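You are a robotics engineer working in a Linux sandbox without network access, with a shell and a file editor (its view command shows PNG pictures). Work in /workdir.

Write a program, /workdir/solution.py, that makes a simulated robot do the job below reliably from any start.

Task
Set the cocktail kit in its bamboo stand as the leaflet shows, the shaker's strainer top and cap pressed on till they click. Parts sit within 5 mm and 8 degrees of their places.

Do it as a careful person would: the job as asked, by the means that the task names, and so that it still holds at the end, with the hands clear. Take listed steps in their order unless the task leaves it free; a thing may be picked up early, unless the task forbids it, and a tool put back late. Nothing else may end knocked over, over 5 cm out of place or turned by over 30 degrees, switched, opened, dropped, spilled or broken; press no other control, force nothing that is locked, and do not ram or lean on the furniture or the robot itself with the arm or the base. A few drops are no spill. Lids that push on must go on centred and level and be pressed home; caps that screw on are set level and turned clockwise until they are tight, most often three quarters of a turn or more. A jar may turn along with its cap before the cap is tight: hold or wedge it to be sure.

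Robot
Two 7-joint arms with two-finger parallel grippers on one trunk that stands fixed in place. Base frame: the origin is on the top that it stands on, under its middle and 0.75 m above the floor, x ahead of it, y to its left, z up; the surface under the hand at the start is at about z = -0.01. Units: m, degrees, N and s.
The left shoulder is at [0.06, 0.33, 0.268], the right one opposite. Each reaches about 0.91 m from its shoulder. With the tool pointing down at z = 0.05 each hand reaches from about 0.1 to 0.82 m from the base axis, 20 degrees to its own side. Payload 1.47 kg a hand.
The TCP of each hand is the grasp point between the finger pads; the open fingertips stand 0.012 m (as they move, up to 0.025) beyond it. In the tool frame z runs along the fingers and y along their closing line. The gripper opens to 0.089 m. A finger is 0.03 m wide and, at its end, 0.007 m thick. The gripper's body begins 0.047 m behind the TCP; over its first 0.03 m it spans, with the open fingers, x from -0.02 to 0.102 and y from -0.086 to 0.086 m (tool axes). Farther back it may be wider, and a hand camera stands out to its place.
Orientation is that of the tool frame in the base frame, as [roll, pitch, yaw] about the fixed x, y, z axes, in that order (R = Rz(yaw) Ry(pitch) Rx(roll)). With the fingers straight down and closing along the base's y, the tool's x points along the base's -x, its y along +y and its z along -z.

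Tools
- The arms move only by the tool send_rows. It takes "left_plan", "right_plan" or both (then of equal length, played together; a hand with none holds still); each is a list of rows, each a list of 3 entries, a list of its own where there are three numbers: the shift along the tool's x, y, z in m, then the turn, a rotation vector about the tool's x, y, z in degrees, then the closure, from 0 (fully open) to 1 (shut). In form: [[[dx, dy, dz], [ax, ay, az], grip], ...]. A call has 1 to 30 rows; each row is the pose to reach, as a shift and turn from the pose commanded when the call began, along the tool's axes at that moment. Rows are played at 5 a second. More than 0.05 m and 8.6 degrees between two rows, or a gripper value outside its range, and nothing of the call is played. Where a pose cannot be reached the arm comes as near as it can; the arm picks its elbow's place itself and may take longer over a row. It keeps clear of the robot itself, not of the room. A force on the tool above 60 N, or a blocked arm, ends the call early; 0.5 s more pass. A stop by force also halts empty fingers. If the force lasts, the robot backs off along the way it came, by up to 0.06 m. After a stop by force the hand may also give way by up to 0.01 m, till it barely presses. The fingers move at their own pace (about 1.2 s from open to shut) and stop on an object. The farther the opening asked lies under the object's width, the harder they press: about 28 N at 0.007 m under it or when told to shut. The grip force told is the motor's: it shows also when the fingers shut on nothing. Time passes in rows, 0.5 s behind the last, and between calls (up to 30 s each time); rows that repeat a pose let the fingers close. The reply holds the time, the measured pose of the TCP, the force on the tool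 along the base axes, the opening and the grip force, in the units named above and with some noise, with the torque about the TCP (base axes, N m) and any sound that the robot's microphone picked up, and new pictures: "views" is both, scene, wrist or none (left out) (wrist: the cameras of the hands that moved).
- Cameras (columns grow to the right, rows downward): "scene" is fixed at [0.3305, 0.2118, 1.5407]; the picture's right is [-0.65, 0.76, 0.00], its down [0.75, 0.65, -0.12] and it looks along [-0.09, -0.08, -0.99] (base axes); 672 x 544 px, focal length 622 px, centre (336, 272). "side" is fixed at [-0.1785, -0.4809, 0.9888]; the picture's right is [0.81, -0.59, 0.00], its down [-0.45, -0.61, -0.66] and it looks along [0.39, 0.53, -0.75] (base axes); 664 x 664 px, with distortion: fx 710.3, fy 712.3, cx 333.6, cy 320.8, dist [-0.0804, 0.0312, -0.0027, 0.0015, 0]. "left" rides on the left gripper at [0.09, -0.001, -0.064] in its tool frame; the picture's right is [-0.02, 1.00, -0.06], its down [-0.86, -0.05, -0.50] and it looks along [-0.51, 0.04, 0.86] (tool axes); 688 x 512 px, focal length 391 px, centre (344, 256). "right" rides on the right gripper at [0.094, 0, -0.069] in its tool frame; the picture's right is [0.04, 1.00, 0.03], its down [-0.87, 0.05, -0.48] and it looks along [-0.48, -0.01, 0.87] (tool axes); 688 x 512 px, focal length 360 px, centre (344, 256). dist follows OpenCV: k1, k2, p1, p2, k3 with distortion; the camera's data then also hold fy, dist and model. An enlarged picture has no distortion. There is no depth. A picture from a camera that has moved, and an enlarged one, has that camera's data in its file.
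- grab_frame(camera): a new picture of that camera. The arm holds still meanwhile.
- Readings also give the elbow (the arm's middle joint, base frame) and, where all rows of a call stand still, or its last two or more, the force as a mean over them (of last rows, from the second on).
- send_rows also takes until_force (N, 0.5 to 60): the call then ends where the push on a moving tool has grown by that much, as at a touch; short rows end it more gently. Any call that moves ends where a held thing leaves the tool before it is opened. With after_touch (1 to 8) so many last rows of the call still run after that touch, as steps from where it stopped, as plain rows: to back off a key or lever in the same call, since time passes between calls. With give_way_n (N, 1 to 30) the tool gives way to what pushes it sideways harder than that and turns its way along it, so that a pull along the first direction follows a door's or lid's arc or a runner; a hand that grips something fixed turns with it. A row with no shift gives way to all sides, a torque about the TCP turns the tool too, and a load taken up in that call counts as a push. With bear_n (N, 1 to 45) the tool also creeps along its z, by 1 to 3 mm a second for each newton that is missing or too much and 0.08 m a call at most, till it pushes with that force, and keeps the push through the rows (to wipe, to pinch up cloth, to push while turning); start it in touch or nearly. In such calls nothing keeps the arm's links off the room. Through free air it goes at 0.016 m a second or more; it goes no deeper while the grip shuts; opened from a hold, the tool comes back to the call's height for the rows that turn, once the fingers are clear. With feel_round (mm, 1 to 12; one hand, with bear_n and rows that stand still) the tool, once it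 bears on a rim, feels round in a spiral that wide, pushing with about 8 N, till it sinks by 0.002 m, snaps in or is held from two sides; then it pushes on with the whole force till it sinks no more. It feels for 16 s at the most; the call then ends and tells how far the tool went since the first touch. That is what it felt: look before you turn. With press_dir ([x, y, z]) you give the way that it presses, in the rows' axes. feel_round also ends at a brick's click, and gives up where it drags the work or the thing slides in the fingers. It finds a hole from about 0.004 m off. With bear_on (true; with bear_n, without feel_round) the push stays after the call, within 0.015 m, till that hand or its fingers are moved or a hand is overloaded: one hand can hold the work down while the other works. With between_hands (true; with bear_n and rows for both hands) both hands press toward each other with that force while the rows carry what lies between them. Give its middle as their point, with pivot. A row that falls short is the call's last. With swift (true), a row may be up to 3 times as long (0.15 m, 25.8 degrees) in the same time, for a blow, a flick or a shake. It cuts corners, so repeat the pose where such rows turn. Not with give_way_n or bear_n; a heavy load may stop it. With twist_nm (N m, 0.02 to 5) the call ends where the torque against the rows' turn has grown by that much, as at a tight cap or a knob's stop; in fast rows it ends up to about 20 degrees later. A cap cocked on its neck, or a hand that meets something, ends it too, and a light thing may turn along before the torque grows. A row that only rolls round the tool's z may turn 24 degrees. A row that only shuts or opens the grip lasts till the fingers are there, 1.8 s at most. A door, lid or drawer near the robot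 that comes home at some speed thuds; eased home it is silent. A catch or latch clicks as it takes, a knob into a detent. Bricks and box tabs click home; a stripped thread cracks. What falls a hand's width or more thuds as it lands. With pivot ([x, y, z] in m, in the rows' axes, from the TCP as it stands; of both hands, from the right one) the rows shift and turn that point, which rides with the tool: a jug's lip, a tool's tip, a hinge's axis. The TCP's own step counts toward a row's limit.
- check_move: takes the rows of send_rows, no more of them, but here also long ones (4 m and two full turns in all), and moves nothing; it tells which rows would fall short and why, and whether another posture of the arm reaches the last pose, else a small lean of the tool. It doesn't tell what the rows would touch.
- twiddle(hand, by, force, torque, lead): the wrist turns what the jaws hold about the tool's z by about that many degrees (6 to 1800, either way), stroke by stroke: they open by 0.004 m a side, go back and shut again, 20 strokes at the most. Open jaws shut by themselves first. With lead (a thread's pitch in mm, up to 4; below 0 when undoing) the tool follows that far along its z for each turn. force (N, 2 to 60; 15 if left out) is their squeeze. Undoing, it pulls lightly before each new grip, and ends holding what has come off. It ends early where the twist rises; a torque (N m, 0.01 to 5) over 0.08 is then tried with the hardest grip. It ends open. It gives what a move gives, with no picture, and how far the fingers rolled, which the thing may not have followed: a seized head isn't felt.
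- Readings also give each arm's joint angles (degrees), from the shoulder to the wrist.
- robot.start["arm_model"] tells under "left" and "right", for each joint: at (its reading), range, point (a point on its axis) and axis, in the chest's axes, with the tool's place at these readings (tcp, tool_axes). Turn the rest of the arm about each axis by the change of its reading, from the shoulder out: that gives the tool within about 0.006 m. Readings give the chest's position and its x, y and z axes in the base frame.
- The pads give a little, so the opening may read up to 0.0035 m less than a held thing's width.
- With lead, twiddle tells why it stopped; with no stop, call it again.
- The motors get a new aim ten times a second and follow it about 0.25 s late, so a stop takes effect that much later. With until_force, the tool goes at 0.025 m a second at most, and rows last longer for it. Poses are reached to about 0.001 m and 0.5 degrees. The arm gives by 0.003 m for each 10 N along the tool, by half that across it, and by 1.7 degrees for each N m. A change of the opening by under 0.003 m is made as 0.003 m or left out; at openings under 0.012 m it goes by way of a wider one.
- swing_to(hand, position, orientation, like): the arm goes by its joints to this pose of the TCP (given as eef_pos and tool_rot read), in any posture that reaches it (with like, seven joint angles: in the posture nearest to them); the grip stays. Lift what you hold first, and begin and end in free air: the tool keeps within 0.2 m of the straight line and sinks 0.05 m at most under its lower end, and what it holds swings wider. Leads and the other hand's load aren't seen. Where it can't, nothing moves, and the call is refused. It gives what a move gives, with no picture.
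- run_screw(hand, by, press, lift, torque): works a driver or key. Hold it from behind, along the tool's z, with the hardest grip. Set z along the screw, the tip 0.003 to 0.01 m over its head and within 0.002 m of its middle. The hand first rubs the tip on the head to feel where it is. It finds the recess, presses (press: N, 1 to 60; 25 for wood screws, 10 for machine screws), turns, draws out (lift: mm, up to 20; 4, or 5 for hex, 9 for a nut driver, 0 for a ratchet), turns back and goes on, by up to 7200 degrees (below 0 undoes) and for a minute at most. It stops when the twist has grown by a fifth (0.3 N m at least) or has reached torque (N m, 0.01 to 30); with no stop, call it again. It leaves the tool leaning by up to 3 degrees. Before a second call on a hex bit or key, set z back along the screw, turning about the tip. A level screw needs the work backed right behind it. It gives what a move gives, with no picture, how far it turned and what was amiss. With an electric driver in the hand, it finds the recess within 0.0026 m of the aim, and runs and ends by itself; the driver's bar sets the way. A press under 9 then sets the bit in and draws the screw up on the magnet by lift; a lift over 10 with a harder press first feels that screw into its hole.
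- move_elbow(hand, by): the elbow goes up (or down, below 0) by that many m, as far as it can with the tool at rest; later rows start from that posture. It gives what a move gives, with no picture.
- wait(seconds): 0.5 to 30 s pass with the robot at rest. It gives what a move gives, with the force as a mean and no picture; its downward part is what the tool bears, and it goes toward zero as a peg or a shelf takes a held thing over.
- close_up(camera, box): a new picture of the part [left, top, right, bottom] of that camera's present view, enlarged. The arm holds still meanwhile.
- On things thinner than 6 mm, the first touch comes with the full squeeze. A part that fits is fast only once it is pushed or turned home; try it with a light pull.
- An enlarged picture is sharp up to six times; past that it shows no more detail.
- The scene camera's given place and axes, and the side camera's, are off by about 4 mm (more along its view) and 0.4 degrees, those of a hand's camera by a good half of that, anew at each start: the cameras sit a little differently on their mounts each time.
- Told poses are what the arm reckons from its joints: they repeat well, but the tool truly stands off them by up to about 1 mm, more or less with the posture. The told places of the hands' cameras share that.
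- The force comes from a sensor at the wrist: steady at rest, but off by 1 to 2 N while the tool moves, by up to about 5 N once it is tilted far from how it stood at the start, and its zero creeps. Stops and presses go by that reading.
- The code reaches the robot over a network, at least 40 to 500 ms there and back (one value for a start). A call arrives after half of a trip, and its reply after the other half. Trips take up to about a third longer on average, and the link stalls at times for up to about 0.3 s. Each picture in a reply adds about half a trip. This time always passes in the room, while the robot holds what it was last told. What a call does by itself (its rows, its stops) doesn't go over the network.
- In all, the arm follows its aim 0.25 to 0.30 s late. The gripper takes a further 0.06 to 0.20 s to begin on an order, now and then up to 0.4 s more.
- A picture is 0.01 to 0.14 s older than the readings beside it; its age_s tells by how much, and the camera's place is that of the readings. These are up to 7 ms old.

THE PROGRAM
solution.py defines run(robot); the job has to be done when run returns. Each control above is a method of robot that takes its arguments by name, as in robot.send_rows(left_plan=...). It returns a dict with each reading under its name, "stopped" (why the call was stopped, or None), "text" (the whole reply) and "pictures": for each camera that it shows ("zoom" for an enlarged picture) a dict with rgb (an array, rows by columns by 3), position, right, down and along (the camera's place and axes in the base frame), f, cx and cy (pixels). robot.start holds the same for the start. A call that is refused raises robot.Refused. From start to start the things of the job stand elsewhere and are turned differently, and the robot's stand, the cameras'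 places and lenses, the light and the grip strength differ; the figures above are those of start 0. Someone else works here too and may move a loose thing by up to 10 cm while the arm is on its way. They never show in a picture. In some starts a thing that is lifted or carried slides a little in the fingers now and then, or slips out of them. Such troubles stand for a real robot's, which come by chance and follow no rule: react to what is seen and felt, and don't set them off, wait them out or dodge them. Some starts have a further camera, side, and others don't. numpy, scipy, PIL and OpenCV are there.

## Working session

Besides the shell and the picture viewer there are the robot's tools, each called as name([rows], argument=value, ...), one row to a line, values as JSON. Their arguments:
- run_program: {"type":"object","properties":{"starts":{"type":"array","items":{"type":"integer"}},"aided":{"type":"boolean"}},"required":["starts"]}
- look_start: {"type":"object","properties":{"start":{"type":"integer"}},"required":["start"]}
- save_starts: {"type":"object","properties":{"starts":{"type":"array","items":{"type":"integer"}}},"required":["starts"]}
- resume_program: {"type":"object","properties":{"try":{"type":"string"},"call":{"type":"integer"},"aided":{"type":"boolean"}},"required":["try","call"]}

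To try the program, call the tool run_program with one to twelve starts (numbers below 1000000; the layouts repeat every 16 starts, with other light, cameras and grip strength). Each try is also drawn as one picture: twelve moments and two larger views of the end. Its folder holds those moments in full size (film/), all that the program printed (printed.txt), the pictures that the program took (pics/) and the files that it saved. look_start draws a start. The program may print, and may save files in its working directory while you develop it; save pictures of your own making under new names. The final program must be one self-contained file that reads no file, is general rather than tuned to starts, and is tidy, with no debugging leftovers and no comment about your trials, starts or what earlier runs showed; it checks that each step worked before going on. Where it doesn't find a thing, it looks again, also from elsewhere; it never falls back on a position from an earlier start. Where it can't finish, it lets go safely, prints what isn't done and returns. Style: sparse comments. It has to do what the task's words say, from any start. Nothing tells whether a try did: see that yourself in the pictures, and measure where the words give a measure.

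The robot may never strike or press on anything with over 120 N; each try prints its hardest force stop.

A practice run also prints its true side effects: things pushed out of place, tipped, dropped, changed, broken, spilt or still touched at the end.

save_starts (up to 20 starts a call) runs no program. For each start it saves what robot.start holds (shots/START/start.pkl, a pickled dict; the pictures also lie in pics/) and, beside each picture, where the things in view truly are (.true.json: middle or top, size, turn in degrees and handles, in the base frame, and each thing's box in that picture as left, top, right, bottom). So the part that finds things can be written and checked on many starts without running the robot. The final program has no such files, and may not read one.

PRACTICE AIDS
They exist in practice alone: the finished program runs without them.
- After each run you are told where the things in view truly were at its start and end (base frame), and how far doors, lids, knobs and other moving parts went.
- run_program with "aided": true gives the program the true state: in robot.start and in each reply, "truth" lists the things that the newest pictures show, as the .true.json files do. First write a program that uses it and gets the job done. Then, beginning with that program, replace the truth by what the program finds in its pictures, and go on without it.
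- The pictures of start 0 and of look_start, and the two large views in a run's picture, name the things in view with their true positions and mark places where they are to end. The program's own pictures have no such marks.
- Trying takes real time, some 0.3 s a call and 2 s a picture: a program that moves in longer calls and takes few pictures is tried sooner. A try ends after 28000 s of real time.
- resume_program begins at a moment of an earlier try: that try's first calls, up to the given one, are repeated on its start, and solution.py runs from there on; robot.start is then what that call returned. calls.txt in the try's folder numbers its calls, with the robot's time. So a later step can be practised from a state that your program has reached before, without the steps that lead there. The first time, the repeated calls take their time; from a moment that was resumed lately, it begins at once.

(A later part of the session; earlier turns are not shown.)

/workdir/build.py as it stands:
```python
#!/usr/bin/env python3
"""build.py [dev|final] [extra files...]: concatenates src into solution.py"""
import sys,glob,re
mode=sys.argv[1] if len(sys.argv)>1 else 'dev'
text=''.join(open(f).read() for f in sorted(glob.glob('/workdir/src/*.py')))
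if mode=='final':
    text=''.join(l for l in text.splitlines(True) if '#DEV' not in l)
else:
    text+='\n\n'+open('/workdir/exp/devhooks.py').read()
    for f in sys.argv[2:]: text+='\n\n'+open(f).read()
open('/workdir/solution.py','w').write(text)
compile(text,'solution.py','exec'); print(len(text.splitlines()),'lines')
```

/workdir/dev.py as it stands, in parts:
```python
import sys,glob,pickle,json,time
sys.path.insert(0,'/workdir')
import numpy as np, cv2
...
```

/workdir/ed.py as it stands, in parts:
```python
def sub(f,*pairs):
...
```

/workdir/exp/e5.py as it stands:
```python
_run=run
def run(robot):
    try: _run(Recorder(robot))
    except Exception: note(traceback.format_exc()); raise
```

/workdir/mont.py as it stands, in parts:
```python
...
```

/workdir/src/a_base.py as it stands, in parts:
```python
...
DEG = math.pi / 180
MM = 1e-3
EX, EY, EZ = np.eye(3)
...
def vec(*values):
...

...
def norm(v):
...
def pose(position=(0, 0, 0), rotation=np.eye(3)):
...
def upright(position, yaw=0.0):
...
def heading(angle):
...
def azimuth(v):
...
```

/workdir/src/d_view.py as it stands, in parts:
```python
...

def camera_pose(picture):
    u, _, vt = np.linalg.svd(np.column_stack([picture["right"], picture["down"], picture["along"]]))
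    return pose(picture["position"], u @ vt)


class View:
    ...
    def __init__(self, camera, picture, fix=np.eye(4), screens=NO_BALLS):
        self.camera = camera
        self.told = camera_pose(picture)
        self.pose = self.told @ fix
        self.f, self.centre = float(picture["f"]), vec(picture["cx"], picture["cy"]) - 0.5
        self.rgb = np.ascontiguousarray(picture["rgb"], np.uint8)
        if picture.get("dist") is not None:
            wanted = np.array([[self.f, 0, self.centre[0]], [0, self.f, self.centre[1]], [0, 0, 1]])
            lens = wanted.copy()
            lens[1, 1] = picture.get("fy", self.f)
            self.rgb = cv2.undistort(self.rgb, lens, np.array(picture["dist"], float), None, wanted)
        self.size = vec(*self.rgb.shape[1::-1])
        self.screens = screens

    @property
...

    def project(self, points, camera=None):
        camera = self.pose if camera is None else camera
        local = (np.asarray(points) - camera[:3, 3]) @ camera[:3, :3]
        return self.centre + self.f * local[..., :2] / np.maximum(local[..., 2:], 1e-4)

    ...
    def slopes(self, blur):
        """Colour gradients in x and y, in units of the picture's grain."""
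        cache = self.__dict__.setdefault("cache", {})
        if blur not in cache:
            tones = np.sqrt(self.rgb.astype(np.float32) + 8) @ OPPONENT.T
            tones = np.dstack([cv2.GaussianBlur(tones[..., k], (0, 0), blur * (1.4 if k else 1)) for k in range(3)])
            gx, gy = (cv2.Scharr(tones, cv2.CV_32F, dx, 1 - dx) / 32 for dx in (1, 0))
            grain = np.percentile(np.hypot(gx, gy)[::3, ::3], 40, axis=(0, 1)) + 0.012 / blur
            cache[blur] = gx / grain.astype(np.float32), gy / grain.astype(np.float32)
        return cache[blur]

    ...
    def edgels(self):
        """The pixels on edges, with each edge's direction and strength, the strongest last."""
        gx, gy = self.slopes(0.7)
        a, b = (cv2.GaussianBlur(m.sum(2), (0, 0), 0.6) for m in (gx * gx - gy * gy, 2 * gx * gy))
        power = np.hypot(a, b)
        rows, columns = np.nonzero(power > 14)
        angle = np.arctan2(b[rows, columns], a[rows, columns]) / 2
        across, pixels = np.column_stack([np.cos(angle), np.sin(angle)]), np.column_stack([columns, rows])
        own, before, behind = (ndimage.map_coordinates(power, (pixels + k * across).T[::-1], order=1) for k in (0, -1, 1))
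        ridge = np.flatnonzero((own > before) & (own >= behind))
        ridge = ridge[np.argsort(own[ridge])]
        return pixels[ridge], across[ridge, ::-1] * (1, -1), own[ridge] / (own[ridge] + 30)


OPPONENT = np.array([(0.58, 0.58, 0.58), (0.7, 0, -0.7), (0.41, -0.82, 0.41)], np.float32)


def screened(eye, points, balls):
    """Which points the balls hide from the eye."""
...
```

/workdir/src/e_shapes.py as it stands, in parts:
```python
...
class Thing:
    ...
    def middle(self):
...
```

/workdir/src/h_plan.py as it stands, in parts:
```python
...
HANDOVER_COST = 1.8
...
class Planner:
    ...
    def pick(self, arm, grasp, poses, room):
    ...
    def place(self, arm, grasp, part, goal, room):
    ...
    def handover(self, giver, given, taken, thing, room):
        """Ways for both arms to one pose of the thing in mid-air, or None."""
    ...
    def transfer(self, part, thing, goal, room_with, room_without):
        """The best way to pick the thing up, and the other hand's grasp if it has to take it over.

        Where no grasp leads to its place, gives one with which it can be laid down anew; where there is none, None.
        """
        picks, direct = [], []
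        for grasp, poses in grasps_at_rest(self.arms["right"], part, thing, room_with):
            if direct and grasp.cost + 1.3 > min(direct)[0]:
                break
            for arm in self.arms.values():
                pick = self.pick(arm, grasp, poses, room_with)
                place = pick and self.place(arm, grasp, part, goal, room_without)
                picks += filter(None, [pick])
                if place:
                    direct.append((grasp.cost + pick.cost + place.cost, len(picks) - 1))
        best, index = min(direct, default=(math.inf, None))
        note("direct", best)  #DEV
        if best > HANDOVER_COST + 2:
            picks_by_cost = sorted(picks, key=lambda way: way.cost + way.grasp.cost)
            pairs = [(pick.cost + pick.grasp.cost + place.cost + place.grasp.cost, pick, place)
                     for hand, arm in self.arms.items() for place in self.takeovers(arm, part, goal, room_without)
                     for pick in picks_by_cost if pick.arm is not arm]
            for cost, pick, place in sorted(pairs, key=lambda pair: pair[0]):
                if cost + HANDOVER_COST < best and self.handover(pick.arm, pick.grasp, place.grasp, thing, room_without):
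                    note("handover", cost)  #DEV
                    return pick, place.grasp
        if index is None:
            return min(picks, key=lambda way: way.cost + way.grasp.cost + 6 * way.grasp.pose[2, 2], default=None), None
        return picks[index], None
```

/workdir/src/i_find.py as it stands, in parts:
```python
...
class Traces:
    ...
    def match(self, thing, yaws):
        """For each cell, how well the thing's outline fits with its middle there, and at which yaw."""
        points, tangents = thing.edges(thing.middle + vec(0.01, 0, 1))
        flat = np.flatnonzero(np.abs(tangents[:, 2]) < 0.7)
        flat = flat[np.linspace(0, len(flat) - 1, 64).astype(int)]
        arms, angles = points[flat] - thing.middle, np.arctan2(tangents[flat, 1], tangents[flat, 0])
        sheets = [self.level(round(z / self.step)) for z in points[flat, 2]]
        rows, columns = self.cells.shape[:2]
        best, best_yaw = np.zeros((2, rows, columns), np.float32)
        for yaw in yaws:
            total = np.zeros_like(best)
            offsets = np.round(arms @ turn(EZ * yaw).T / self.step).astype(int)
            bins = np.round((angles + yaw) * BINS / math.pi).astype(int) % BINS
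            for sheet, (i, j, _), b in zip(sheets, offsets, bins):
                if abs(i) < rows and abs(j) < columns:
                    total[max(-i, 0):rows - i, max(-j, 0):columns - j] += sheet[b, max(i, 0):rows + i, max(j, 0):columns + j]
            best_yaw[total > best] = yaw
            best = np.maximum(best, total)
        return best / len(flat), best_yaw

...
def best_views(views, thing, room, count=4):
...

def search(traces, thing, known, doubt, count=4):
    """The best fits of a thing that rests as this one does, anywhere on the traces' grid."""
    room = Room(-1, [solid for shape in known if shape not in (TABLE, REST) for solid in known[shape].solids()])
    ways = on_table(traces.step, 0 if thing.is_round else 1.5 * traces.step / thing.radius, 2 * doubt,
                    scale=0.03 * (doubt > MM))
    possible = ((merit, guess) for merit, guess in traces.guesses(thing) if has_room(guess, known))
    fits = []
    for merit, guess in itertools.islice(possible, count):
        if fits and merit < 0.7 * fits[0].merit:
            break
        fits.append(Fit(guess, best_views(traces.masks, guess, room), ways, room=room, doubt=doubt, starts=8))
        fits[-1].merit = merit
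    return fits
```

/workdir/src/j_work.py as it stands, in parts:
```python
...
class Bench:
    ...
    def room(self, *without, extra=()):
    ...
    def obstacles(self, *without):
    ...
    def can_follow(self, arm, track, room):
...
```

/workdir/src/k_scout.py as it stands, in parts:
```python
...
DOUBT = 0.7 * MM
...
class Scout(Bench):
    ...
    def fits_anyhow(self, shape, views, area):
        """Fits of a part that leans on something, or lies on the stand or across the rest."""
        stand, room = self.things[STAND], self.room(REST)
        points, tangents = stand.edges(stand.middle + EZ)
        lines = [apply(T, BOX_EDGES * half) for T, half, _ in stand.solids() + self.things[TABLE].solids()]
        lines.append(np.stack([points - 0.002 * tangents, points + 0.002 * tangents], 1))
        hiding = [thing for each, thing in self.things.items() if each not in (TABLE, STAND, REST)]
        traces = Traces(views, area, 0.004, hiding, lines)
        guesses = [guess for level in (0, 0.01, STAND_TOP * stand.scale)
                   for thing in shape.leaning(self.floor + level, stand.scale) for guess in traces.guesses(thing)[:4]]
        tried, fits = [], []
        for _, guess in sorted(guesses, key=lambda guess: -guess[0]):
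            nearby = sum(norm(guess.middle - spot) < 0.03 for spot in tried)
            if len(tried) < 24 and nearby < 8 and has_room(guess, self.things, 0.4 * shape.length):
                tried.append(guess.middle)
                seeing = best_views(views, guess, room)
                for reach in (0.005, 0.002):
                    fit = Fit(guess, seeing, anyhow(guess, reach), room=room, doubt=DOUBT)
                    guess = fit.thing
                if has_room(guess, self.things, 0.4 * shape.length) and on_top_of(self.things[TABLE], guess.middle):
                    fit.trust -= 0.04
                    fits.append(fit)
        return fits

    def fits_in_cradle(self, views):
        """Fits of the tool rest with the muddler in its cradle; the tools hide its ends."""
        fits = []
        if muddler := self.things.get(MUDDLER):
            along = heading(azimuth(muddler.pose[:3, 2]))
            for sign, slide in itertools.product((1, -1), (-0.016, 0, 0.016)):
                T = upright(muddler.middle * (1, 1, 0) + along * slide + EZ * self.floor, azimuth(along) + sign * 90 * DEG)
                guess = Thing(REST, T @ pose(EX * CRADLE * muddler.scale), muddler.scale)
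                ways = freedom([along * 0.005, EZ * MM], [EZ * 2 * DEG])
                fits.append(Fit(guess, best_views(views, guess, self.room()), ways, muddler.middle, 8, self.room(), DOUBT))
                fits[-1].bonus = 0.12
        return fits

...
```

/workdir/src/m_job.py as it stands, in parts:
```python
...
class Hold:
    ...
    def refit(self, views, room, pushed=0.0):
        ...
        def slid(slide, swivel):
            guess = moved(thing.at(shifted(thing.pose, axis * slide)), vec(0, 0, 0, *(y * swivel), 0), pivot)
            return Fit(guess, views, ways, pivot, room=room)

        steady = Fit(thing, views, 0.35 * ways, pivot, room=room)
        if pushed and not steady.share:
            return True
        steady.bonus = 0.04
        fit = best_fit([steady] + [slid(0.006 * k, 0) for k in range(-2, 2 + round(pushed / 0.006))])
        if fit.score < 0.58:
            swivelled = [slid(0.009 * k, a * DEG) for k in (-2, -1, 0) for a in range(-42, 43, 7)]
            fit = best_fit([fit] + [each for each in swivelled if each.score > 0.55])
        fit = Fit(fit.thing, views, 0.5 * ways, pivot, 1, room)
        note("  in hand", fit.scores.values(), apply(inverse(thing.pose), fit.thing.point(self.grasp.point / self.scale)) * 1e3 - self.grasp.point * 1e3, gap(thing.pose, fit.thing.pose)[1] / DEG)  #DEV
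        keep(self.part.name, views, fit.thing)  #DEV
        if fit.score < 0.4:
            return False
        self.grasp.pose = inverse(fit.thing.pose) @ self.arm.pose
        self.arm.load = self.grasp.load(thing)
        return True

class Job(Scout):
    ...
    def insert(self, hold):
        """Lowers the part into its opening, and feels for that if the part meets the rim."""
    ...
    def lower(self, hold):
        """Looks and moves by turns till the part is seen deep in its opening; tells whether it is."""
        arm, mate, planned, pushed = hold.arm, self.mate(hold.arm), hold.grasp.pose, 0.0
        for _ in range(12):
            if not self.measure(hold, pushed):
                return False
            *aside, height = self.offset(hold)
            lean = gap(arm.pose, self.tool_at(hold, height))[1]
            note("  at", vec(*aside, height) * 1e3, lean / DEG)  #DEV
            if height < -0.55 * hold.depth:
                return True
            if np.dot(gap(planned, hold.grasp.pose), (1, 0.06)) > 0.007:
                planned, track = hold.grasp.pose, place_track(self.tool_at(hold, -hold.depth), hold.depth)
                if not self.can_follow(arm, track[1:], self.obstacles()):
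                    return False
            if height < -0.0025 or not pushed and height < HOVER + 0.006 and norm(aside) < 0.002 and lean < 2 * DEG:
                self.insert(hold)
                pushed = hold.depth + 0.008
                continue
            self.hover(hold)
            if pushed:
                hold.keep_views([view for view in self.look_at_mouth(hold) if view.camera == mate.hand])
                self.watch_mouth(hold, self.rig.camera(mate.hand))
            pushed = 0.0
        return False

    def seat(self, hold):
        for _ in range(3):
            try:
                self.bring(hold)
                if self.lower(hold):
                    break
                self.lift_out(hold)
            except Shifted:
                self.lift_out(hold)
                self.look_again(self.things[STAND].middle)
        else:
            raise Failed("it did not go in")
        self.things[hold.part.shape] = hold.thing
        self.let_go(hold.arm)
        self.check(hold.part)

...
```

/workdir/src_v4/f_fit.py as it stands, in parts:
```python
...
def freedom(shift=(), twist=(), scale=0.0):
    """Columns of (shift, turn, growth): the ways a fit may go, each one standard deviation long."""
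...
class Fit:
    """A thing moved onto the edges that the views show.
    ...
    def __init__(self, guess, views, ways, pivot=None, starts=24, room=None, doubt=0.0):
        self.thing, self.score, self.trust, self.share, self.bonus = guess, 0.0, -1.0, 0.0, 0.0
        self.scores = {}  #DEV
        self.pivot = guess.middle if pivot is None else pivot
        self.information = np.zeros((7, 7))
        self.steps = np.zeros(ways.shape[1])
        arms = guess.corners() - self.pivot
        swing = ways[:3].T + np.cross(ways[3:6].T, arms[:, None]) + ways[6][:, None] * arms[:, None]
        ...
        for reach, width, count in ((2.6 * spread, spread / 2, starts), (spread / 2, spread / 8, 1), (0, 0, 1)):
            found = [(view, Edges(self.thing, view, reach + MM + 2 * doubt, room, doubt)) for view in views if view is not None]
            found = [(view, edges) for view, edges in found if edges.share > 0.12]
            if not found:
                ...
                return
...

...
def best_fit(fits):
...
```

```bash
cd /workdir && cat > /tmp/e16.py <<'E'
import sys; sys.path.insert(0,'/workdir')
from ed import *
sub('src/d_view.py',
("(pixels + k * across).T[::-1], order=1) for k in (0, -1, 1))","(pixels + k * across).T[::-1], order=1)\n                               for k in (0, -1, 1))"),
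('''    def project(self, points, camera=None):
        camera = self.pose if camera is None else camera
        local = (np.asarray(points) - camera[:3, 3]) @ camera[:3, :3]
''','''    def project(self, points):
        local = (np.asarray(points) - self.eye) @ self.pose[:3, :3]
'''),
("        self.screens = screens\n","        self.screens, self.gradients = screens, {}\n"),
('''        cache = self.__dict__.setdefault("cache", {})
        if blur not in cache:''','''        if blur not in self.gradients:'''),
("            cache[blur] = gx","            self.gradients[blur] = gx"),
("        return cache[blur]","        return self.gradients[blur]"),
("OPPONENT = np.array([(0.58, 0.58, 0.58), (0.7, 0, -0.7), (0.41, -0.82, 0.41)], np.float32)\n\n\n",""),
("def camera_pose(picture):","OPPONENT_COLOURS = np.array([(0.58, 0.58, 0.58), (0.7, 0, -0.7), (0.41, -0.82, 0.41)], np.float32)\n\n\ndef camera_pose(picture):"),
("@ OPPONENT.T","@ OPPONENT_COLOURS.T"))
sub('src/f_fit.py',
("room, doubt)) for view in views if view is not None]","room, doubt))\n                     for view in views if view is not None]"))
sub('src/h_plan.py',
("for hand, arm in self.arms.items() for place","for arm in self.arms.values() for place"),
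('''                if cost + HANDOVER_COST < best and self.handover(pick.arm, pick.grasp, place.grasp, thing, room_without):
''','''                if cost + HANDOVER_COST >= best:
                    break
                if self.handover(pick.arm, pick.grasp, place.grasp, thing, room_without):
'''))
sub('src/i_find.py',
('''                    total[max(-i, 0):rows - i, max(-j, 0):columns - j] += sheet[b, max(i, 0):rows + i, max(j, 0):columns + j]
''','''                    overlap = sheet[b, max(i, 0):rows + i, max(j, 0):columns + j]
                    total[max(-i, 0):rows - i, max(-j, 0):columns - j] += overlap
'''),
('''    fits = []
    for merit, guess in itertools.islice(possible, count):
        if fits and merit < 0.7 * fits[0].merit:
            break
        fits.append(Fit(guess, best_views(traces.masks, guess, room), ways, room=room, doubt=doubt, starts=8))
        fits[-1].merit = merit
    return fits
''','''    likeliest = list(itertools.islice(possible, 4))
    return [Fit(guess, best_views(traces.masks, guess, room), ways, room=room, doubt=doubt, starts=8)
            for merit, guess in likeliest if merit >= 0.7 * likeliest[0][0]]
'''),
("known, doubt, count=4):","known, doubt):"))
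sub('src/k_scout.py',
('''            along = heading(azimuth(muddler.pose[:3, 2]))
''','''            along, room = heading(azimuth(muddler.pose[:3, 2])), self.room()
            under, ways = vec(*muddler.middle[:2], self.floor), freedom([along * 0.005, EZ * MM], [EZ * 2 * DEG])
'''),
("upright(muddler.middle * (1, 1, 0) + along * slide + EZ * self.floor, ","upright(under + along * slide, "),
("                ways = freedom([along * 0.005, EZ * MM], [EZ * 2 * DEG])\n",""),
("best_views(views, guess, self.room()), ways, muddler.middle, 8, self.room(), DOUBT))","best_views(views, guess, room), ways, muddler.middle, 8, room, DOUBT))"))
E
python3 /tmp/e16.py; grep -n "project(.*,.*)" src/*.py dev.py exp/devhooks.py | cut -c1-150; grep -n "cache\|unknown" dev.py exp/e7.py exp/t9.py exp/t10.py | cut -c1-220; grep -n "^ *#" src/*.py
```

```text
src/d_view.py:34:    def project(self, points):
src/d_view.py:39:        return np.clip(self.project(points), -1e4, 1e4).astype(np.int32)
src/d_view.py:56:        return self.inside(self.project(points), 3) & ~screened(self.eye, points, self.screens)
dev.py:43:        for p,k in zip(v.project(P),sh):
dev.py:47:    p=v.project(th.corners(m)); lo=np.clip(p.min(0),0,v.size-2).astype(int); hi=np.clip(p.max(0),lo+2,v.size).astype(int)
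exp/devhooks.py:21:            for p,k in zip(v.project(P),v.shows(P)):
dev.py:67:    job.unknown=place_solids(job.things[TABLE].pose, SURROUNDINGS, MM)
exp/e7.py:7:        V=[{k:(cv2.imencode('.png',v)[1] if k=='rgb' else v) for k,v in w.__dict__.items() if k not in('cache','free','edgels')} for w in views]
src/a_base.py:41:# ---------------------------------------------------------------- geometry
src/b_kin.py:3:# -------------------------------------------------------------- kinematics
src/c_body.py:3:# -------------------------------------------------------- collision shapes
src/c_body.py:11:# Link, ends and radius of the right arm's capsules, with all joints at zero.
src/c_body.py:180:# ------------------------------------------------------------------- paths
src/d_view.py:3:# ---------------------------------------------------------------- pictures
src/e_shapes.py:3:# ------------------------------------------------------------------ shapes
src/e_shapes.py:4:# Sizes are in mm, for a kit of scale 1. A part's origin is the middle of its
src/e_shapes.py:5:# foot, with z up and its face toward -y as it sits in the stand.
src/e_shapes.py:187:# A wall may stand past either end of the table, and another bench along either side.
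src/f_fit.py:3:# ----------------------------------------------------------- edge fitting
src/g_rig.py:3:# --------------------------------------------------------------- the robot
src/h_plan.py:3:# ------------------------------------------------------- grasps and places
src/i_find.py:3:# ---------------------------------------------------------- finding things
src/j_work.py:3:# ---------------------------------------------------- moving and looking
src/k_scout.py:3:# ------------------------------------------------------ knowing the table
src/m_job.py:3:# ------------------------------------------------------------------ the job
```

```bash
cd /workdir && sed -i 's/job.unknown=/job.surroundings=/' dev.py && sed -i "s/'cache','free'/'gradients','free'/" exp/e7.py && sed -n 55,80p dev.py; python3 build.py dev exp/e5.py
```

```text
def survey(n): return load(('010' if n<28 else '011')+f'_start{n}')
def keep(*a): pass
class _FakeRobot:
    class Refused(Exception): pass
    def __init__(s,start): s.start=start
def case(name):
    d=pickle.load(open(name if name.endswith('.pkl') else f'/workdir/cases/{name}.pkl','rb'))
    for v in d['views']:
        if v['rgb'].ndim<3: v['rgb']=cv2.imdecode(v['rgb'],1)
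    job=Job(_FakeRobot(d['start']))
    by={s.name:s for s in (STAND,TABLE,LEAFLET,*LOOSE)}
    job.things={by[n]:Thing(by[n],p,s) for n,(p,s) in d['things'].items()}; job.floor=d['floor']
    job.surroundings=place_solids(job.things[TABLE].pose, SURROUNDINGS, MM)
    return job,[mkview(v) for v in d['views']],d
def closes(pat='*'):
    by={s.name:s for s in (STAND,TABLE,LEAFLET,*LOOSE)}
    for f in sorted(glob.glob(f'/workdir/cases/close_{pat}.pkl')):
        for e in pickle.load(open(f,'rb')):
            for v in e['views']: v['rgb']=cv2.imdecode(v['rgb'],1)
            e['views']=[mkview(v) for v in e['views']]; e['thing']=Thing(by[e['thing'][0]],*e['thing'][1:])
            e['things']={by[n]:Thing(by[n],p,s) for n,(p,s) in e['things'].items()}; e['run']=f[-7:-4]
            yield e
2428 lines
```

run_program(starts=[116,117,118,119,120,121])

```text
start 116: the program ran to its end; ended at 478 s after 314 calls; force stops 0; side effects: none; picture: runs/020_start116/film.png
truly, at the start (base frame, m): bamboo stand middle [0.252, 0.083, 0.023], turned -9.0 degrees; shaker tin middle [0.436, 0.3, 0.051], turned -96.0 degrees; copper jigger middle [0.344, 0.296, 0.042], turned -43.0 degrees; muddler middle [0.326, -0.159, 0.022], turned -128.0 degrees; bar spoon middle [0.304, -0.206, 0.015], turned -128.0 degrees; cocktail strainer middle [0.26, -0.261, 0.019], turned -128.0 degrees; flat bottle opener middle [0.208, -0.318, 0.014], turned -142.0 degrees; strainer top middle [0.287, 0.431, 0.025], turned -69.0 degrees; shaker cap middle [0.23, 0.227, 0.011], turned -51.0 degrees; leaflet middle [0.628, 0.29, 0.14], turned -96.0 degrees; tool rest middle [0.272, -0.246, 0.01], turned -128.0 degrees
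truly, at the end (base frame, m): bamboo stand middle [0.252, 0.083, 0.023], turned -9.0 degrees; shaker tin middle [0.16, 0.098, 0.068], turned -82.0 degrees; copper jigger middle [0.227, 0.061, 0.076], turned -72.0 degrees; muddler middle [0.235, 0.116, 0.097], turned 88.0 degrees; bar spoon middle [0.285, 0.105, 0.113], turned -9.0 degrees; cocktail strainer middle [0.348, 0.091, 0.087], turned -9.0 degrees; flat bottle opener middle [0.318, 0.045, 0.092], turned -10.0 degrees; strainer top middle [0.16, 0.098, 0.137], turned -122.0 degrees; shaker cap middle [0.16, 0.098, 0.161], turned -38.0 degrees
The kit is set.

start 117: the program ran to its end; ended at 630 s after 399 calls; force stops 0; side effects: none; picture: runs/020_start117/film.png
truly, at the start (base frame, m): bamboo stand middle [0.23, 0.118, 0.018], turned 178.0 degrees; shaker tin middle [0.469, 0.121, 0.047], turned 119.0 degrees; copper jigger middle [0.574, 0.193, 0.039], turned -85.0 degrees; muddler middle [0.282, -0.088, 0.017], turned -102.0 degrees; bar spoon middle [0.283, -0.143, 0.01], turned -102.0 degrees; cocktail strainer middle [0.257, -0.218, 0.014], turned -87.0 degrees; flat bottle opener middle [0.246, -0.307, 0.009], turned -119.0 degrees; strainer top middle [0.221, 0.324, 0.02], turned -126.0 degrees; shaker cap middle [0.317, 0.285, 0.005], turned -27.0 degrees; tool rest middle [0.271, -0.196, 0.005], turned -102.0 degrees; leaflet middle [0.658, 0.439, 0.117], turned -92.0 degrees
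truly, at the end (base frame, m): bamboo stand middle [0.23, 0.118, 0.018], turned 178.0 degrees; shaker tin middle [0.329, 0.115, 0.066], turned 139.0 degrees; copper jigger middle [0.253, 0.144, 0.074], turned -112.0 degrees; muddler middle [0.251, 0.086, 0.097], turned 5.0 degrees; bar spoon middle [0.198, 0.088, 0.113], turned 178.0 degrees; cocktail strainer middle [0.13, 0.098, 0.086], turned -180.0 degrees; flat bottle opener middle [0.155, 0.15, 0.092], turned 179.0 degrees; strainer top middle [0.329, 0.115, 0.139], turned -105.0 degrees; shaker cap middle [0.329, 0.115, 0.164], turned -92.0 degrees
The strainer top: it slipped out of the fingers.
The kit is set.

start 118: the program ran to its end; ended at 587 s after 333 calls; force stops 0; side effects: none; picture: runs/020_start118/film.png
truly, at the start (base frame, m): bamboo stand middle [0.227, -0.027, 0.014], turned 60.0 degrees; shaker tin middle [0.404, 0.106, 0.042], turned 42.0 degrees; copper jigger middle [0.298, 0.222, 0.034], turned 172.0 degrees; muddler middle [0.252, -0.256, 0.014], turned -68.0 degrees; bar spoon middle [0.282, -0.298, 0.007], turned -68.0 degrees; cocktail strainer middle [0.306, -0.356, 0.011], turned -73.0 degrees; flat bottle opener middle [0.35, -0.434, 0.006], turned -73.0 degrees; strainer top middle [0.112, 0.204, 0.016], turned 75.0 degrees; shaker cap middle [0.367, 0.325, 0.003], turned -95.0 degrees; leaflet middle [0.596, 0.251, 0.131], turned -94.0 degrees; tool rest middle [0.3, -0.344, 0.002], turned -68.0 degrees
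truly, at the end (base frame, m): bamboo stand middle [0.227, -0.027, 0.014], turned 60.0 degrees; shaker tin middle [0.182, -0.106, 0.059], turned -123.0 degrees; copper jigger middle [0.237, -0.057, 0.066], turned -38.0 degrees; muddler middle [0.191, -0.031, 0.087], turned -136.0 degrees; bar spoon middle [0.219, 0.011, 0.102], turned 60.0 degrees; cocktail strainer middle [0.253, 0.064, 0.077], turned 60.0 degrees; flat bottle opener middle [0.286, 0.019, 0.082], turned 60.0 degrees; strainer top middle [0.182, -0.106, 0.126], turned 180.0 degrees; shaker cap middle [0.182, -0.106, 0.149], turned -125.0 degrees
The kit is set.

start 119: the program ran to its end; ended at 825 s after 501 calls; force stops 0; side effects: none; picture: runs/020_start119/film.png
truly, at the start (base frame, m): bamboo stand middle [0.301, -0.007, 0.017], turned -45.0 degrees; shaker tin middle [0.22, 0.42, 0.044], turned -33.0 degrees; copper jigger middle [0.194, 0.278, 0.036], turned 5.0 degrees; muddler middle [0.229, -0.189, 0.016], turned -69.0 degrees; bar spoon middle [0.257, -0.23, 0.01], turned -69.0 degrees; cocktail strainer middle [0.282, -0.297, 0.014], turned -84.0 degrees; flat bottle opener middle [0.299, -0.367, 0.009], turned -83.0 degrees; strainer top middle [0.356, 0.334, 0.019], turned -17.0 degrees; shaker cap middle [0.243, 0.188, 0.006], turned 179.0 degrees; tool rest middle [0.273, -0.276, 0.005], turned -69.0 degrees; leaflet middle [0.624, 0.232, 0.131], turned -91.0 degrees
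truly, at the end (base frame, m): bamboo stand middle [0.301, -0.007, 0.017], turned -45.0 degrees; shaker tin middle [0.239, 0.057, 0.061], turned -11.0 degrees; copper jigger middle [0.27, -0.009, 0.068], turned -39.0 degrees; muddler middle [0.307, 0.028, 0.088], turned 119.0 degrees; bar spoon middle [0.343, -0.005, 0.103], turned -45.0 degrees; cocktail strainer middle [0.378, -0.055, 0.078], turned -45.0 degrees; flat bottle opener middle [0.329, -0.073, 0.084], turned 135.0 degrees; strainer top middle [0.239, 0.057, 0.127], turned -62.0 degrees; shaker cap middle [0.239, 0.057, 0.149], turned -159.0 degrees
The bar spoon: it slipped out of the fingers.
The bottle opener: it did not go in.
The bottle opener: it slipped out of the fingers.
The kit is set.

start 120: the program ran to its end; ended at 630 s after 386 calls; force stops 0; side effects: none; picture: runs/020_start120/film.png
truly, at the start (base frame, m): bamboo stand middle [0.139, -0.142, 0.015], turned -175.0 degrees; shaker tin middle [0.395, -0.211, 0.042], turned -178.0 degrees; copper jigger middle [0.255, 0.047, 0.034], turned 173.0 degrees; muddler middle [0.366, -0.345, 0.014], turned -73.0 degrees; bar spoon middle [0.392, -0.389, 0.008], turned -73.0 degrees; cocktail strainer middle [0.397, -0.454, 0.011], turned -82.0 degrees; flat bottle opener middle [0.443, -0.536, 0.007], turned -87.0 degrees; strainer top middle [0.108, 0.088, 0.017], turned 159.0 degrees; shaker cap middle [0.25, 0.264, 0.004], turned -47.0 degrees; leaflet middle [0.51, 0.12, 0.135], turned -85.0 degrees; tool rest middle [0.405, -0.436, 0.003], turned -73.0 degrees
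truly, at the end (base frame, m): bamboo stand middle [0.139, -0.142, 0.015], turned -175.0 degrees; shaker tin middle [0.228, -0.133, 0.059], turned -173.0 degrees; copper jigger middle [0.157, -0.116, 0.066], turned 156.0 degrees; muddler middle [0.162, -0.169, 0.087], turned -145.0 degrees; bar spoon middle [0.113, -0.17, 0.101], turned -174.0 degrees; cocktail strainer middle [0.051, -0.174, 0.076], turned -172.0 degrees; flat bottle opener middle [0.068, -0.122, 0.082], turned 6.0 degrees; strainer top middle [0.228, -0.133, 0.125], turned 119.0 degrees; shaker cap middle [0.228, -0.133, 0.148], turned 46.0 degrees
The kit is set.

start 121: the program ran to its end; ended at 616 s after 370 calls; force stops 0; side effects: none; picture: runs/020_start121/film.png
truly, at the start (base frame, m): bamboo stand middle [0.255, -0.062, 0.02], turned 23.0 degrees; shaker tin middle [0.306, 0.364, 0.047], turned -83.0 degrees; copper jigger middle [0.507, 0.268, 0.039], turned -133.0 degrees; muddler middle [0.354, -0.218, 0.019], turned -84.0 degrees; bar spoon middle [0.369, -0.273, 0.012], turned -75.0 degrees; cocktail strainer middle [0.378, -0.325, 0.016], turned -84.0 degrees; flat bottle opener middle [0.38, -0.417, 0.011], turned -79.0 degrees; strainer top middle [0.267, 0.081, 0.022], turned -104.0 degrees; shaker cap middle [0.09, 0.229, 0.008], turned -134.0 degrees; leaflet middle [0.634, 0.233, 0.124], turned -93.0 degrees; tool rest middle [0.376, -0.318, 0.007], turned -84.0 degrees
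truly, at the end (base frame, m): bamboo stand middle [0.255, -0.062, 0.02], turned 23.0 degrees; shaker tin middle [0.171, -0.099, 0.065], turned -105.0 degrees; copper jigger middle [0.245, -0.093, 0.072], turned -177.0 degrees; muddler middle [0.224, -0.044, 0.094], turned -150.0 degrees; bar spoon middle [0.273, -0.027, 0.109], turned 23.0 degrees; cocktail strainer middle [0.331, -0.005, 0.083], turned 23.0 degrees; flat bottle opener middle [0.33, -0.059, 0.089], turned 22.0 degrees; strainer top middle [0.171, -0.099, 0.133], turned -124.0 degrees; shaker cap middle [0.171, -0.099, 0.157], turned 24.0 degrees
The kit is set.
```

```bash
cd /workdir; ls runs/020_start119 | grep -v "^k[0-9]" | head -20; ls runs/020_start119/film | head -30; grep -rl "truly" runs/020_start119 --include=*.txt --include=*.json | head; grep -n "take bottle" runs/020_start119/notes.txt
```

```text
calls.txt
film
film.png
notes.txt
pics
printed.txt
rec.pkl
solution.py
00_0s.png
01_34s.png
02_56s.png
03_110s.png
04_142s.png
05_197s.png
06_246s.png
07_341s.png
08_434s.png
09_616s.png
10_738s.png
11_825s.png
216:[344 551] take bottle opener right h139 w35.8 a30+ pad(-5,11) None
239:[407 654] take bottle opener right h75 w35.8 a90+ pad(0,0) h141 w2.4 a0+ pad(0,17)
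249:[441 718] take bottle opener right h66 w35.8 a135+ pad(9,7) h141 w2.4 a0+ pad(0,17)
```

```bash
cd /workdir && sed -n 214,275p runs/020_start119/notes.txt | grep -v anchor | cut -c1-200; ls runs/020_start119 | grep -E "^k3[4-9]"
```

```text
[344 551]   check [0.78 0.78] [  1.08   0.79 -37.08] 1.335 
[344 551] direct 3.436
[344 551] take bottle opener right h139 w35.8 a30+ pad(-5,11) None
[350 566]   before grasp right 0.8843 1 [-0.12  0.63 -0.57]
[352 567]   before grasp right 0.9018 1 [-0.46 -0.05 -0.17]
[354 572]   width 0.0356 0.03578
[356 574] refused
[364 588]   in hand [0.64 0.71] [-0.19 -5.88 -3.21] 34.46
[364 588]   at [ -0.13  72.92 101.32] 34.47
[367 594]   in hand [0.25 0.19] [ 0.16 -0.85  0.97] 0.5539
[378 612]   in hand [0.01 0.14] [0.09 0.21 0.11] 0.4412
[384 620]   in hand [0.01 0.2 ] [-1.46 -3.05 -7.09] 5.433
[385 625] TROUBLE bottle opener it did not go in
[387 628]     ! swing_to stopped (right hand): the held thing left the tool; the commanded pose is now the measured one heard: thud
[407 654] found ['bottle opener 0.94/0.90+0.04 [ 426. -181.   -4.] [-1.  0.]', 'bottle opener 0.95/0.90+0.00 [ 426. -181.   -5.] [-1.  0.]']
[407 654] direct inf
[407 654] handover 5.098
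[407 654] take bottle opener right h75 w35.8 a90+ pad(0,0) h141 w2.4 a0+ pad(0,17)
[411 677]   before grasp right 0.9002 1 [ 0.55 -0.04 -0.41]
[413 678]   before grasp right 0.892 1 [-0.61  0.27 -0.23]
[415 684]     ! send_rows stopped in row 8 (right hand): the force on the tool changed by as much as was asked; the commanded pose now l 
[417 686]   width 0.0356 0.03578
[421 693]     ! swing_to stopped (right hand): the held thing left the tool; the commanded pose is now the measured one heard: thud
[421 693] TROUBLE bottle opener it slipped out of the fingers
[441 718] found ['bottle opener 0.96/0.89+0.00 [ 363. -115.   40.] [-1. -0.]', 'bottle opener 0.96/0.89+0.00 [ 363. -115.   40.] [-1. -0.]']
[441 718] direct inf
[441 718] handover 3.205
[441 718] take bottle opener right h66 w35.8 a135+ pad(9,7) h141 w2.4 a0+ pad(0,17)
[445 741]   before grasp right 0.8361 0.9647 [-0.5   1.26 -0.11]
[447 743]   before grasp right 0.82 0.9767 [-0.22  0.62  0.26]
[449 747]   width 0.0356 0.03578
[458 761]   in hand [0.78 0.81] [0.55 0.91 0.62] 0.4777
[461 768]   width 0.0025 0.002354
[470 781]   in hand [0.92 0.72] [-1.43  0.56 -0.77] 2.684
[470 781]   at [ 8.28 -0.91 78.97] 2.775
[473 784]   in hand [0.85 0.68] [-0.09 -0.22  0.12] 0.528
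[473 784]   at [0.14 0.22 7.27] 0.5705
[475 792]     ! send_rows stopped in row 15 (left hand): the force on the tool changed by as much as was asked; the commanded pose now l 
[475 792]   sunk [  1.11  -0.42 -37.21] [ 0.1 -0.8  0.4]
[477 792]   in hand [0.94 0.67] [0.23 0.1  0.09] 0.4811
[477 792]   at [ -0.32  -0.32 -34.94] 0.2324
[482 797]   check [0.92 0.7 ] [ -0.24  -0.35 -37.79] 0.1222 
[501 824] inspect shaker tin 0.7746 0.4127 [  0.59   0.73 -37.84] 
[501 824] inspect strainer top 0.8288 0.6196 [ 0.18  0.46 -7.87] 
[501 824] inspect shaker cap 0.8893 1 [  0.05   0.06 -13.53] 
[501 824] inspect jigger 0.8668 1 [  0.49   0.32 -12.61] 
k344_049_check.jpg
k350_050_opener.jpg
k352_051_opener.jpg
k364_052_opener.jpg
k367_053_opener.jpg
k378_054_opener.jpg
k384_055_opener.jpg
```

```bash
cd /workdir && python3 mont.py v/a.png 1 0.8 runs/020_start119/k364_052_opener.jpg runs/020_start119/k367_053_opener.jpg runs/020_start119/k378_054_opener.jpg
```

```text
(no output)
```

View /workdir/v/a.png

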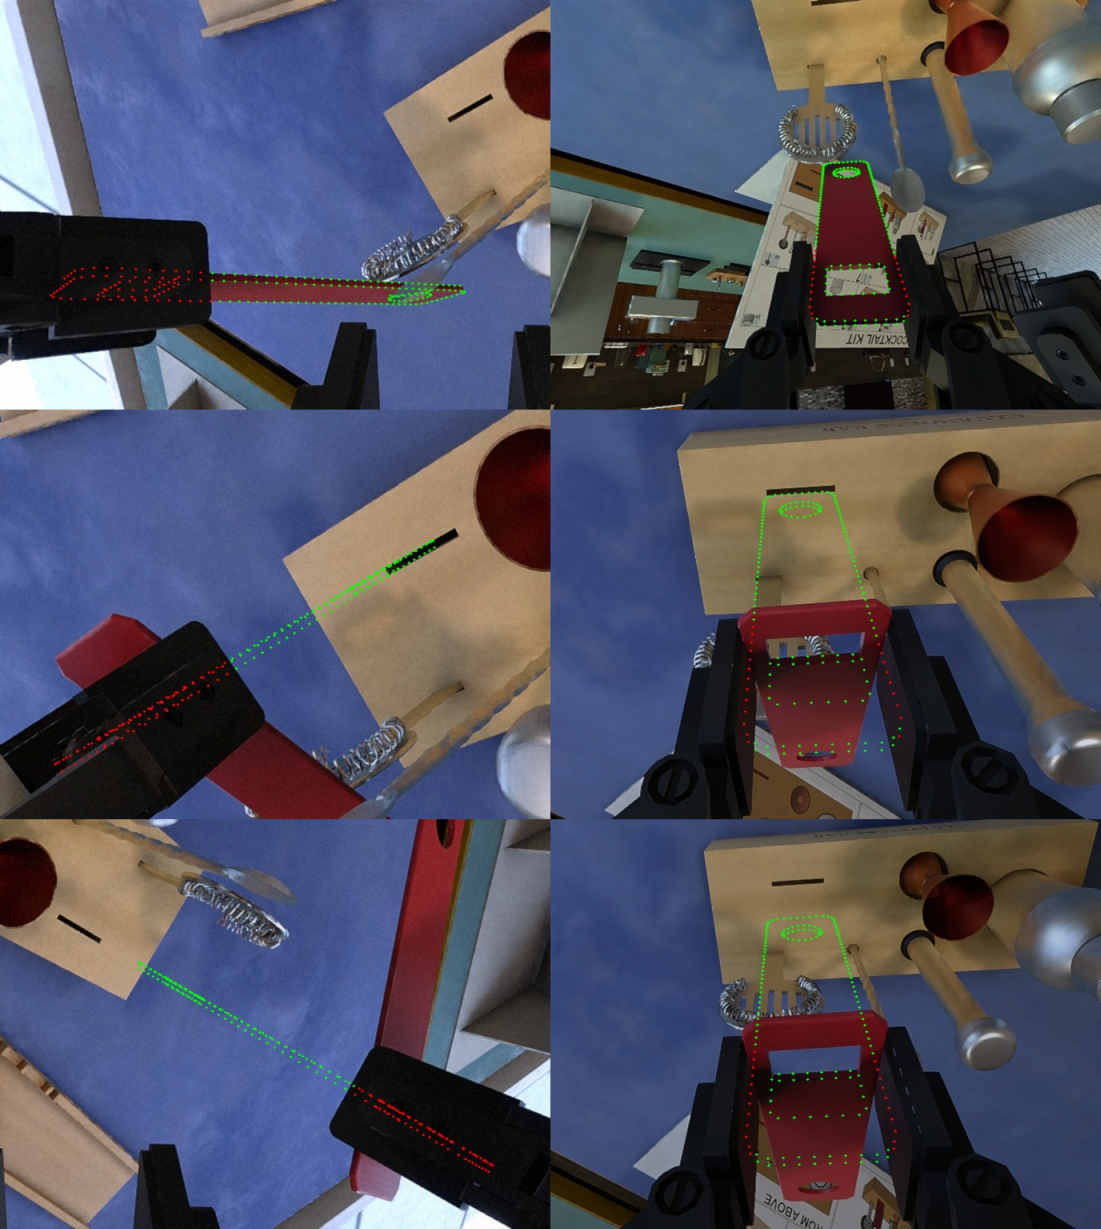

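```bash
cd /workdir; cat > exp/st.py <<'E'
import glob,re,sys,collections
D=collections.defaultdict(list)
for f in sorted(glob.glob('/workdir/runs/0[12]*_*/notes.txt')):
    if int(f.split('/')[-2][:3])<12: continue
    cur=None
    for l in open(f):
        m=re.search(r'\] take (\w+ ?\w*) (left|right) h(\d+) \S+ (a\S+) pad\((\S+)\)',l)
        if m: cur=m
        if not cur: continue
        r=None
        m=re.search(r'in hand \[[^\]]*\] \[([^\]]*)\] (\S+)',l)
        if m: r='%.0f'%float(m.group(2))
        elif 'slipped' in l: r='SLIP'
        elif 'TROUBLE' in l: cur=None
        if r:
            if r=='SLIP' or int(r)>4: r+='(%s %s %s)'%(f.split('/')[-2][-3:],cur.group(4),cur.group(5))
            D[cur.group(1),int(cur.group(3))//15*15].append(r); cur=None
for k in sorted(D): print(k,' '.join(D[k]))
E
python3 exp/st.py
```

```text
('bar spoon', 30) SLIP(205 a120+ 8,6)
('bar spoon', 90) 0 0 0 0 0 SLIP(202 a90+ 0,0) SLIP(202 a90+ 0,0) 1 SLIP(203 a90+ 0,0) 1 0 3 0
('bar spoon', 105) 0 0 1 0 2 0 0 0 0 SLIP(202 a45+ -8,8) 2 0 SLIP(119 a45+ -8,8) 0 0
('bar spoon', 120) 0 SLIP(105 a45+ -7,9) 0 0 1 0 0 1 0 0
('bar spoon', 135) 1
('bar spoon', 150) 0
('bottle opener', 60) 3 0
('bottle opener', 75) 2 1 3 0 1 1 2 0 1 0 SLIP(119 a90+ 0,0) 0
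('bottle opener', 90) 1 1 1 1 0 1 0 1 1 1 1
('bottle opener', 135) 0 0 1 0 1 2 SLIP(208 a30+ -4,12) 1 34(119 a30+ -5,11)
('bottle opener', 150) 0 3
('cocktail strainer', 45) 2 1
('cocktail strainer', 60) 1 0 2 2 1 1 5(107 a45- 8,8) 1 1 0 1 0 1 3 1 1 SLIP(203 a45+ -8,8) SLIP(204 a90+ 0,0) 1 1 5(209 a60+ -6,8) 0 0 2 0
('cocktail strainer', 75) 1 1 0 4 0 0 3
('cocktail strainer', 105) 1
('cocktail strainer', 120) 4
('jigger', 0) 1
('jigger', 75) 0 1 0 0 0 0 0 0 0 0 1 0 1 1 0 1 0 0 0 0 0 0 0
('jigger', 90) 0 SLIP(107 a0+ 0,17) 0 0 0 0 0
('muddler', 75) 0 1 0 1 0
('muddler', 90) 0 1 0 0 0 0 0 3 0 0 2 0 0 0 0
('muddler', 105) 0 0 0 0 0 0 0 0 0
('muddler', 120) 0 2 1
('shaker cap', 0) 1 1 3
('shaker cap', 15) 1 1 1 1 1 1 0 1 1 1 0 1 2 0 0 1 1 2 0 1 1 2 1 0 0 1 2 1 1 1
('shaker tin', 0) 4
('shaker tin', 90) 0 0 1 1 0 0 0 0 0 1 1 SLIP(204 a0+ 0,18) 1 0 0 1 0 0 0
('shaker tin', 105) 1 0 0 0 0 0 0 1 0 0 0 4 0
('strainer top', 0) 0 1 1
('strainer top', 30) 0 0 SLIP(104 a0+ 0,9) 0 0 0 0 0 0 0
('strainer top', 45) 0 0 0 0 0 1 0 1 0 0 0 0 1 0 1 1 4 0 SLIP(117 a15- 0,8) 0 0
```

```bash
cd /workdir && cat > /tmp/e17.py <<'E'
import sys; sys.path.insert(0,'/workdir')
from ed import *
sub('src/m_job.py',
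('''        if fit.score < 0.58:
            swivelled = [slid(0.009 * k, a * DEG) for k in (-2, -1, 0) for a in range(-42, 43, 7)]
            fit = best_fit([fit] + [each for each in swivelled if each.score > 0.55])
''','''        for enough, limit in ((0.58, 42), (0.4, 119)):
            if fit.score < enough:
                swivelled = [slid(0.009 * k, a * DEG) for k in (-2, -1, 0) for a in range(-limit, limit + 1, 7)]
                fit = best_fit([fit] + [each for each in swivelled if each.score > 0.55])
'''),
('''                if not self.can_follow(arm, track[1:], self.obstacles()):
''','''                if norm(aside) > 0.015 or not self.can_follow(arm, track[1:], self.obstacles()):
'''),
('''    def seat(self, hold):
        for _ in range(3):''','''    def seat(self, hold):
        for _ in range(4):'''))
E
python3 /tmp/e17.py; python3 build.py dev exp/e5.py
```

```text
2429 lines
```

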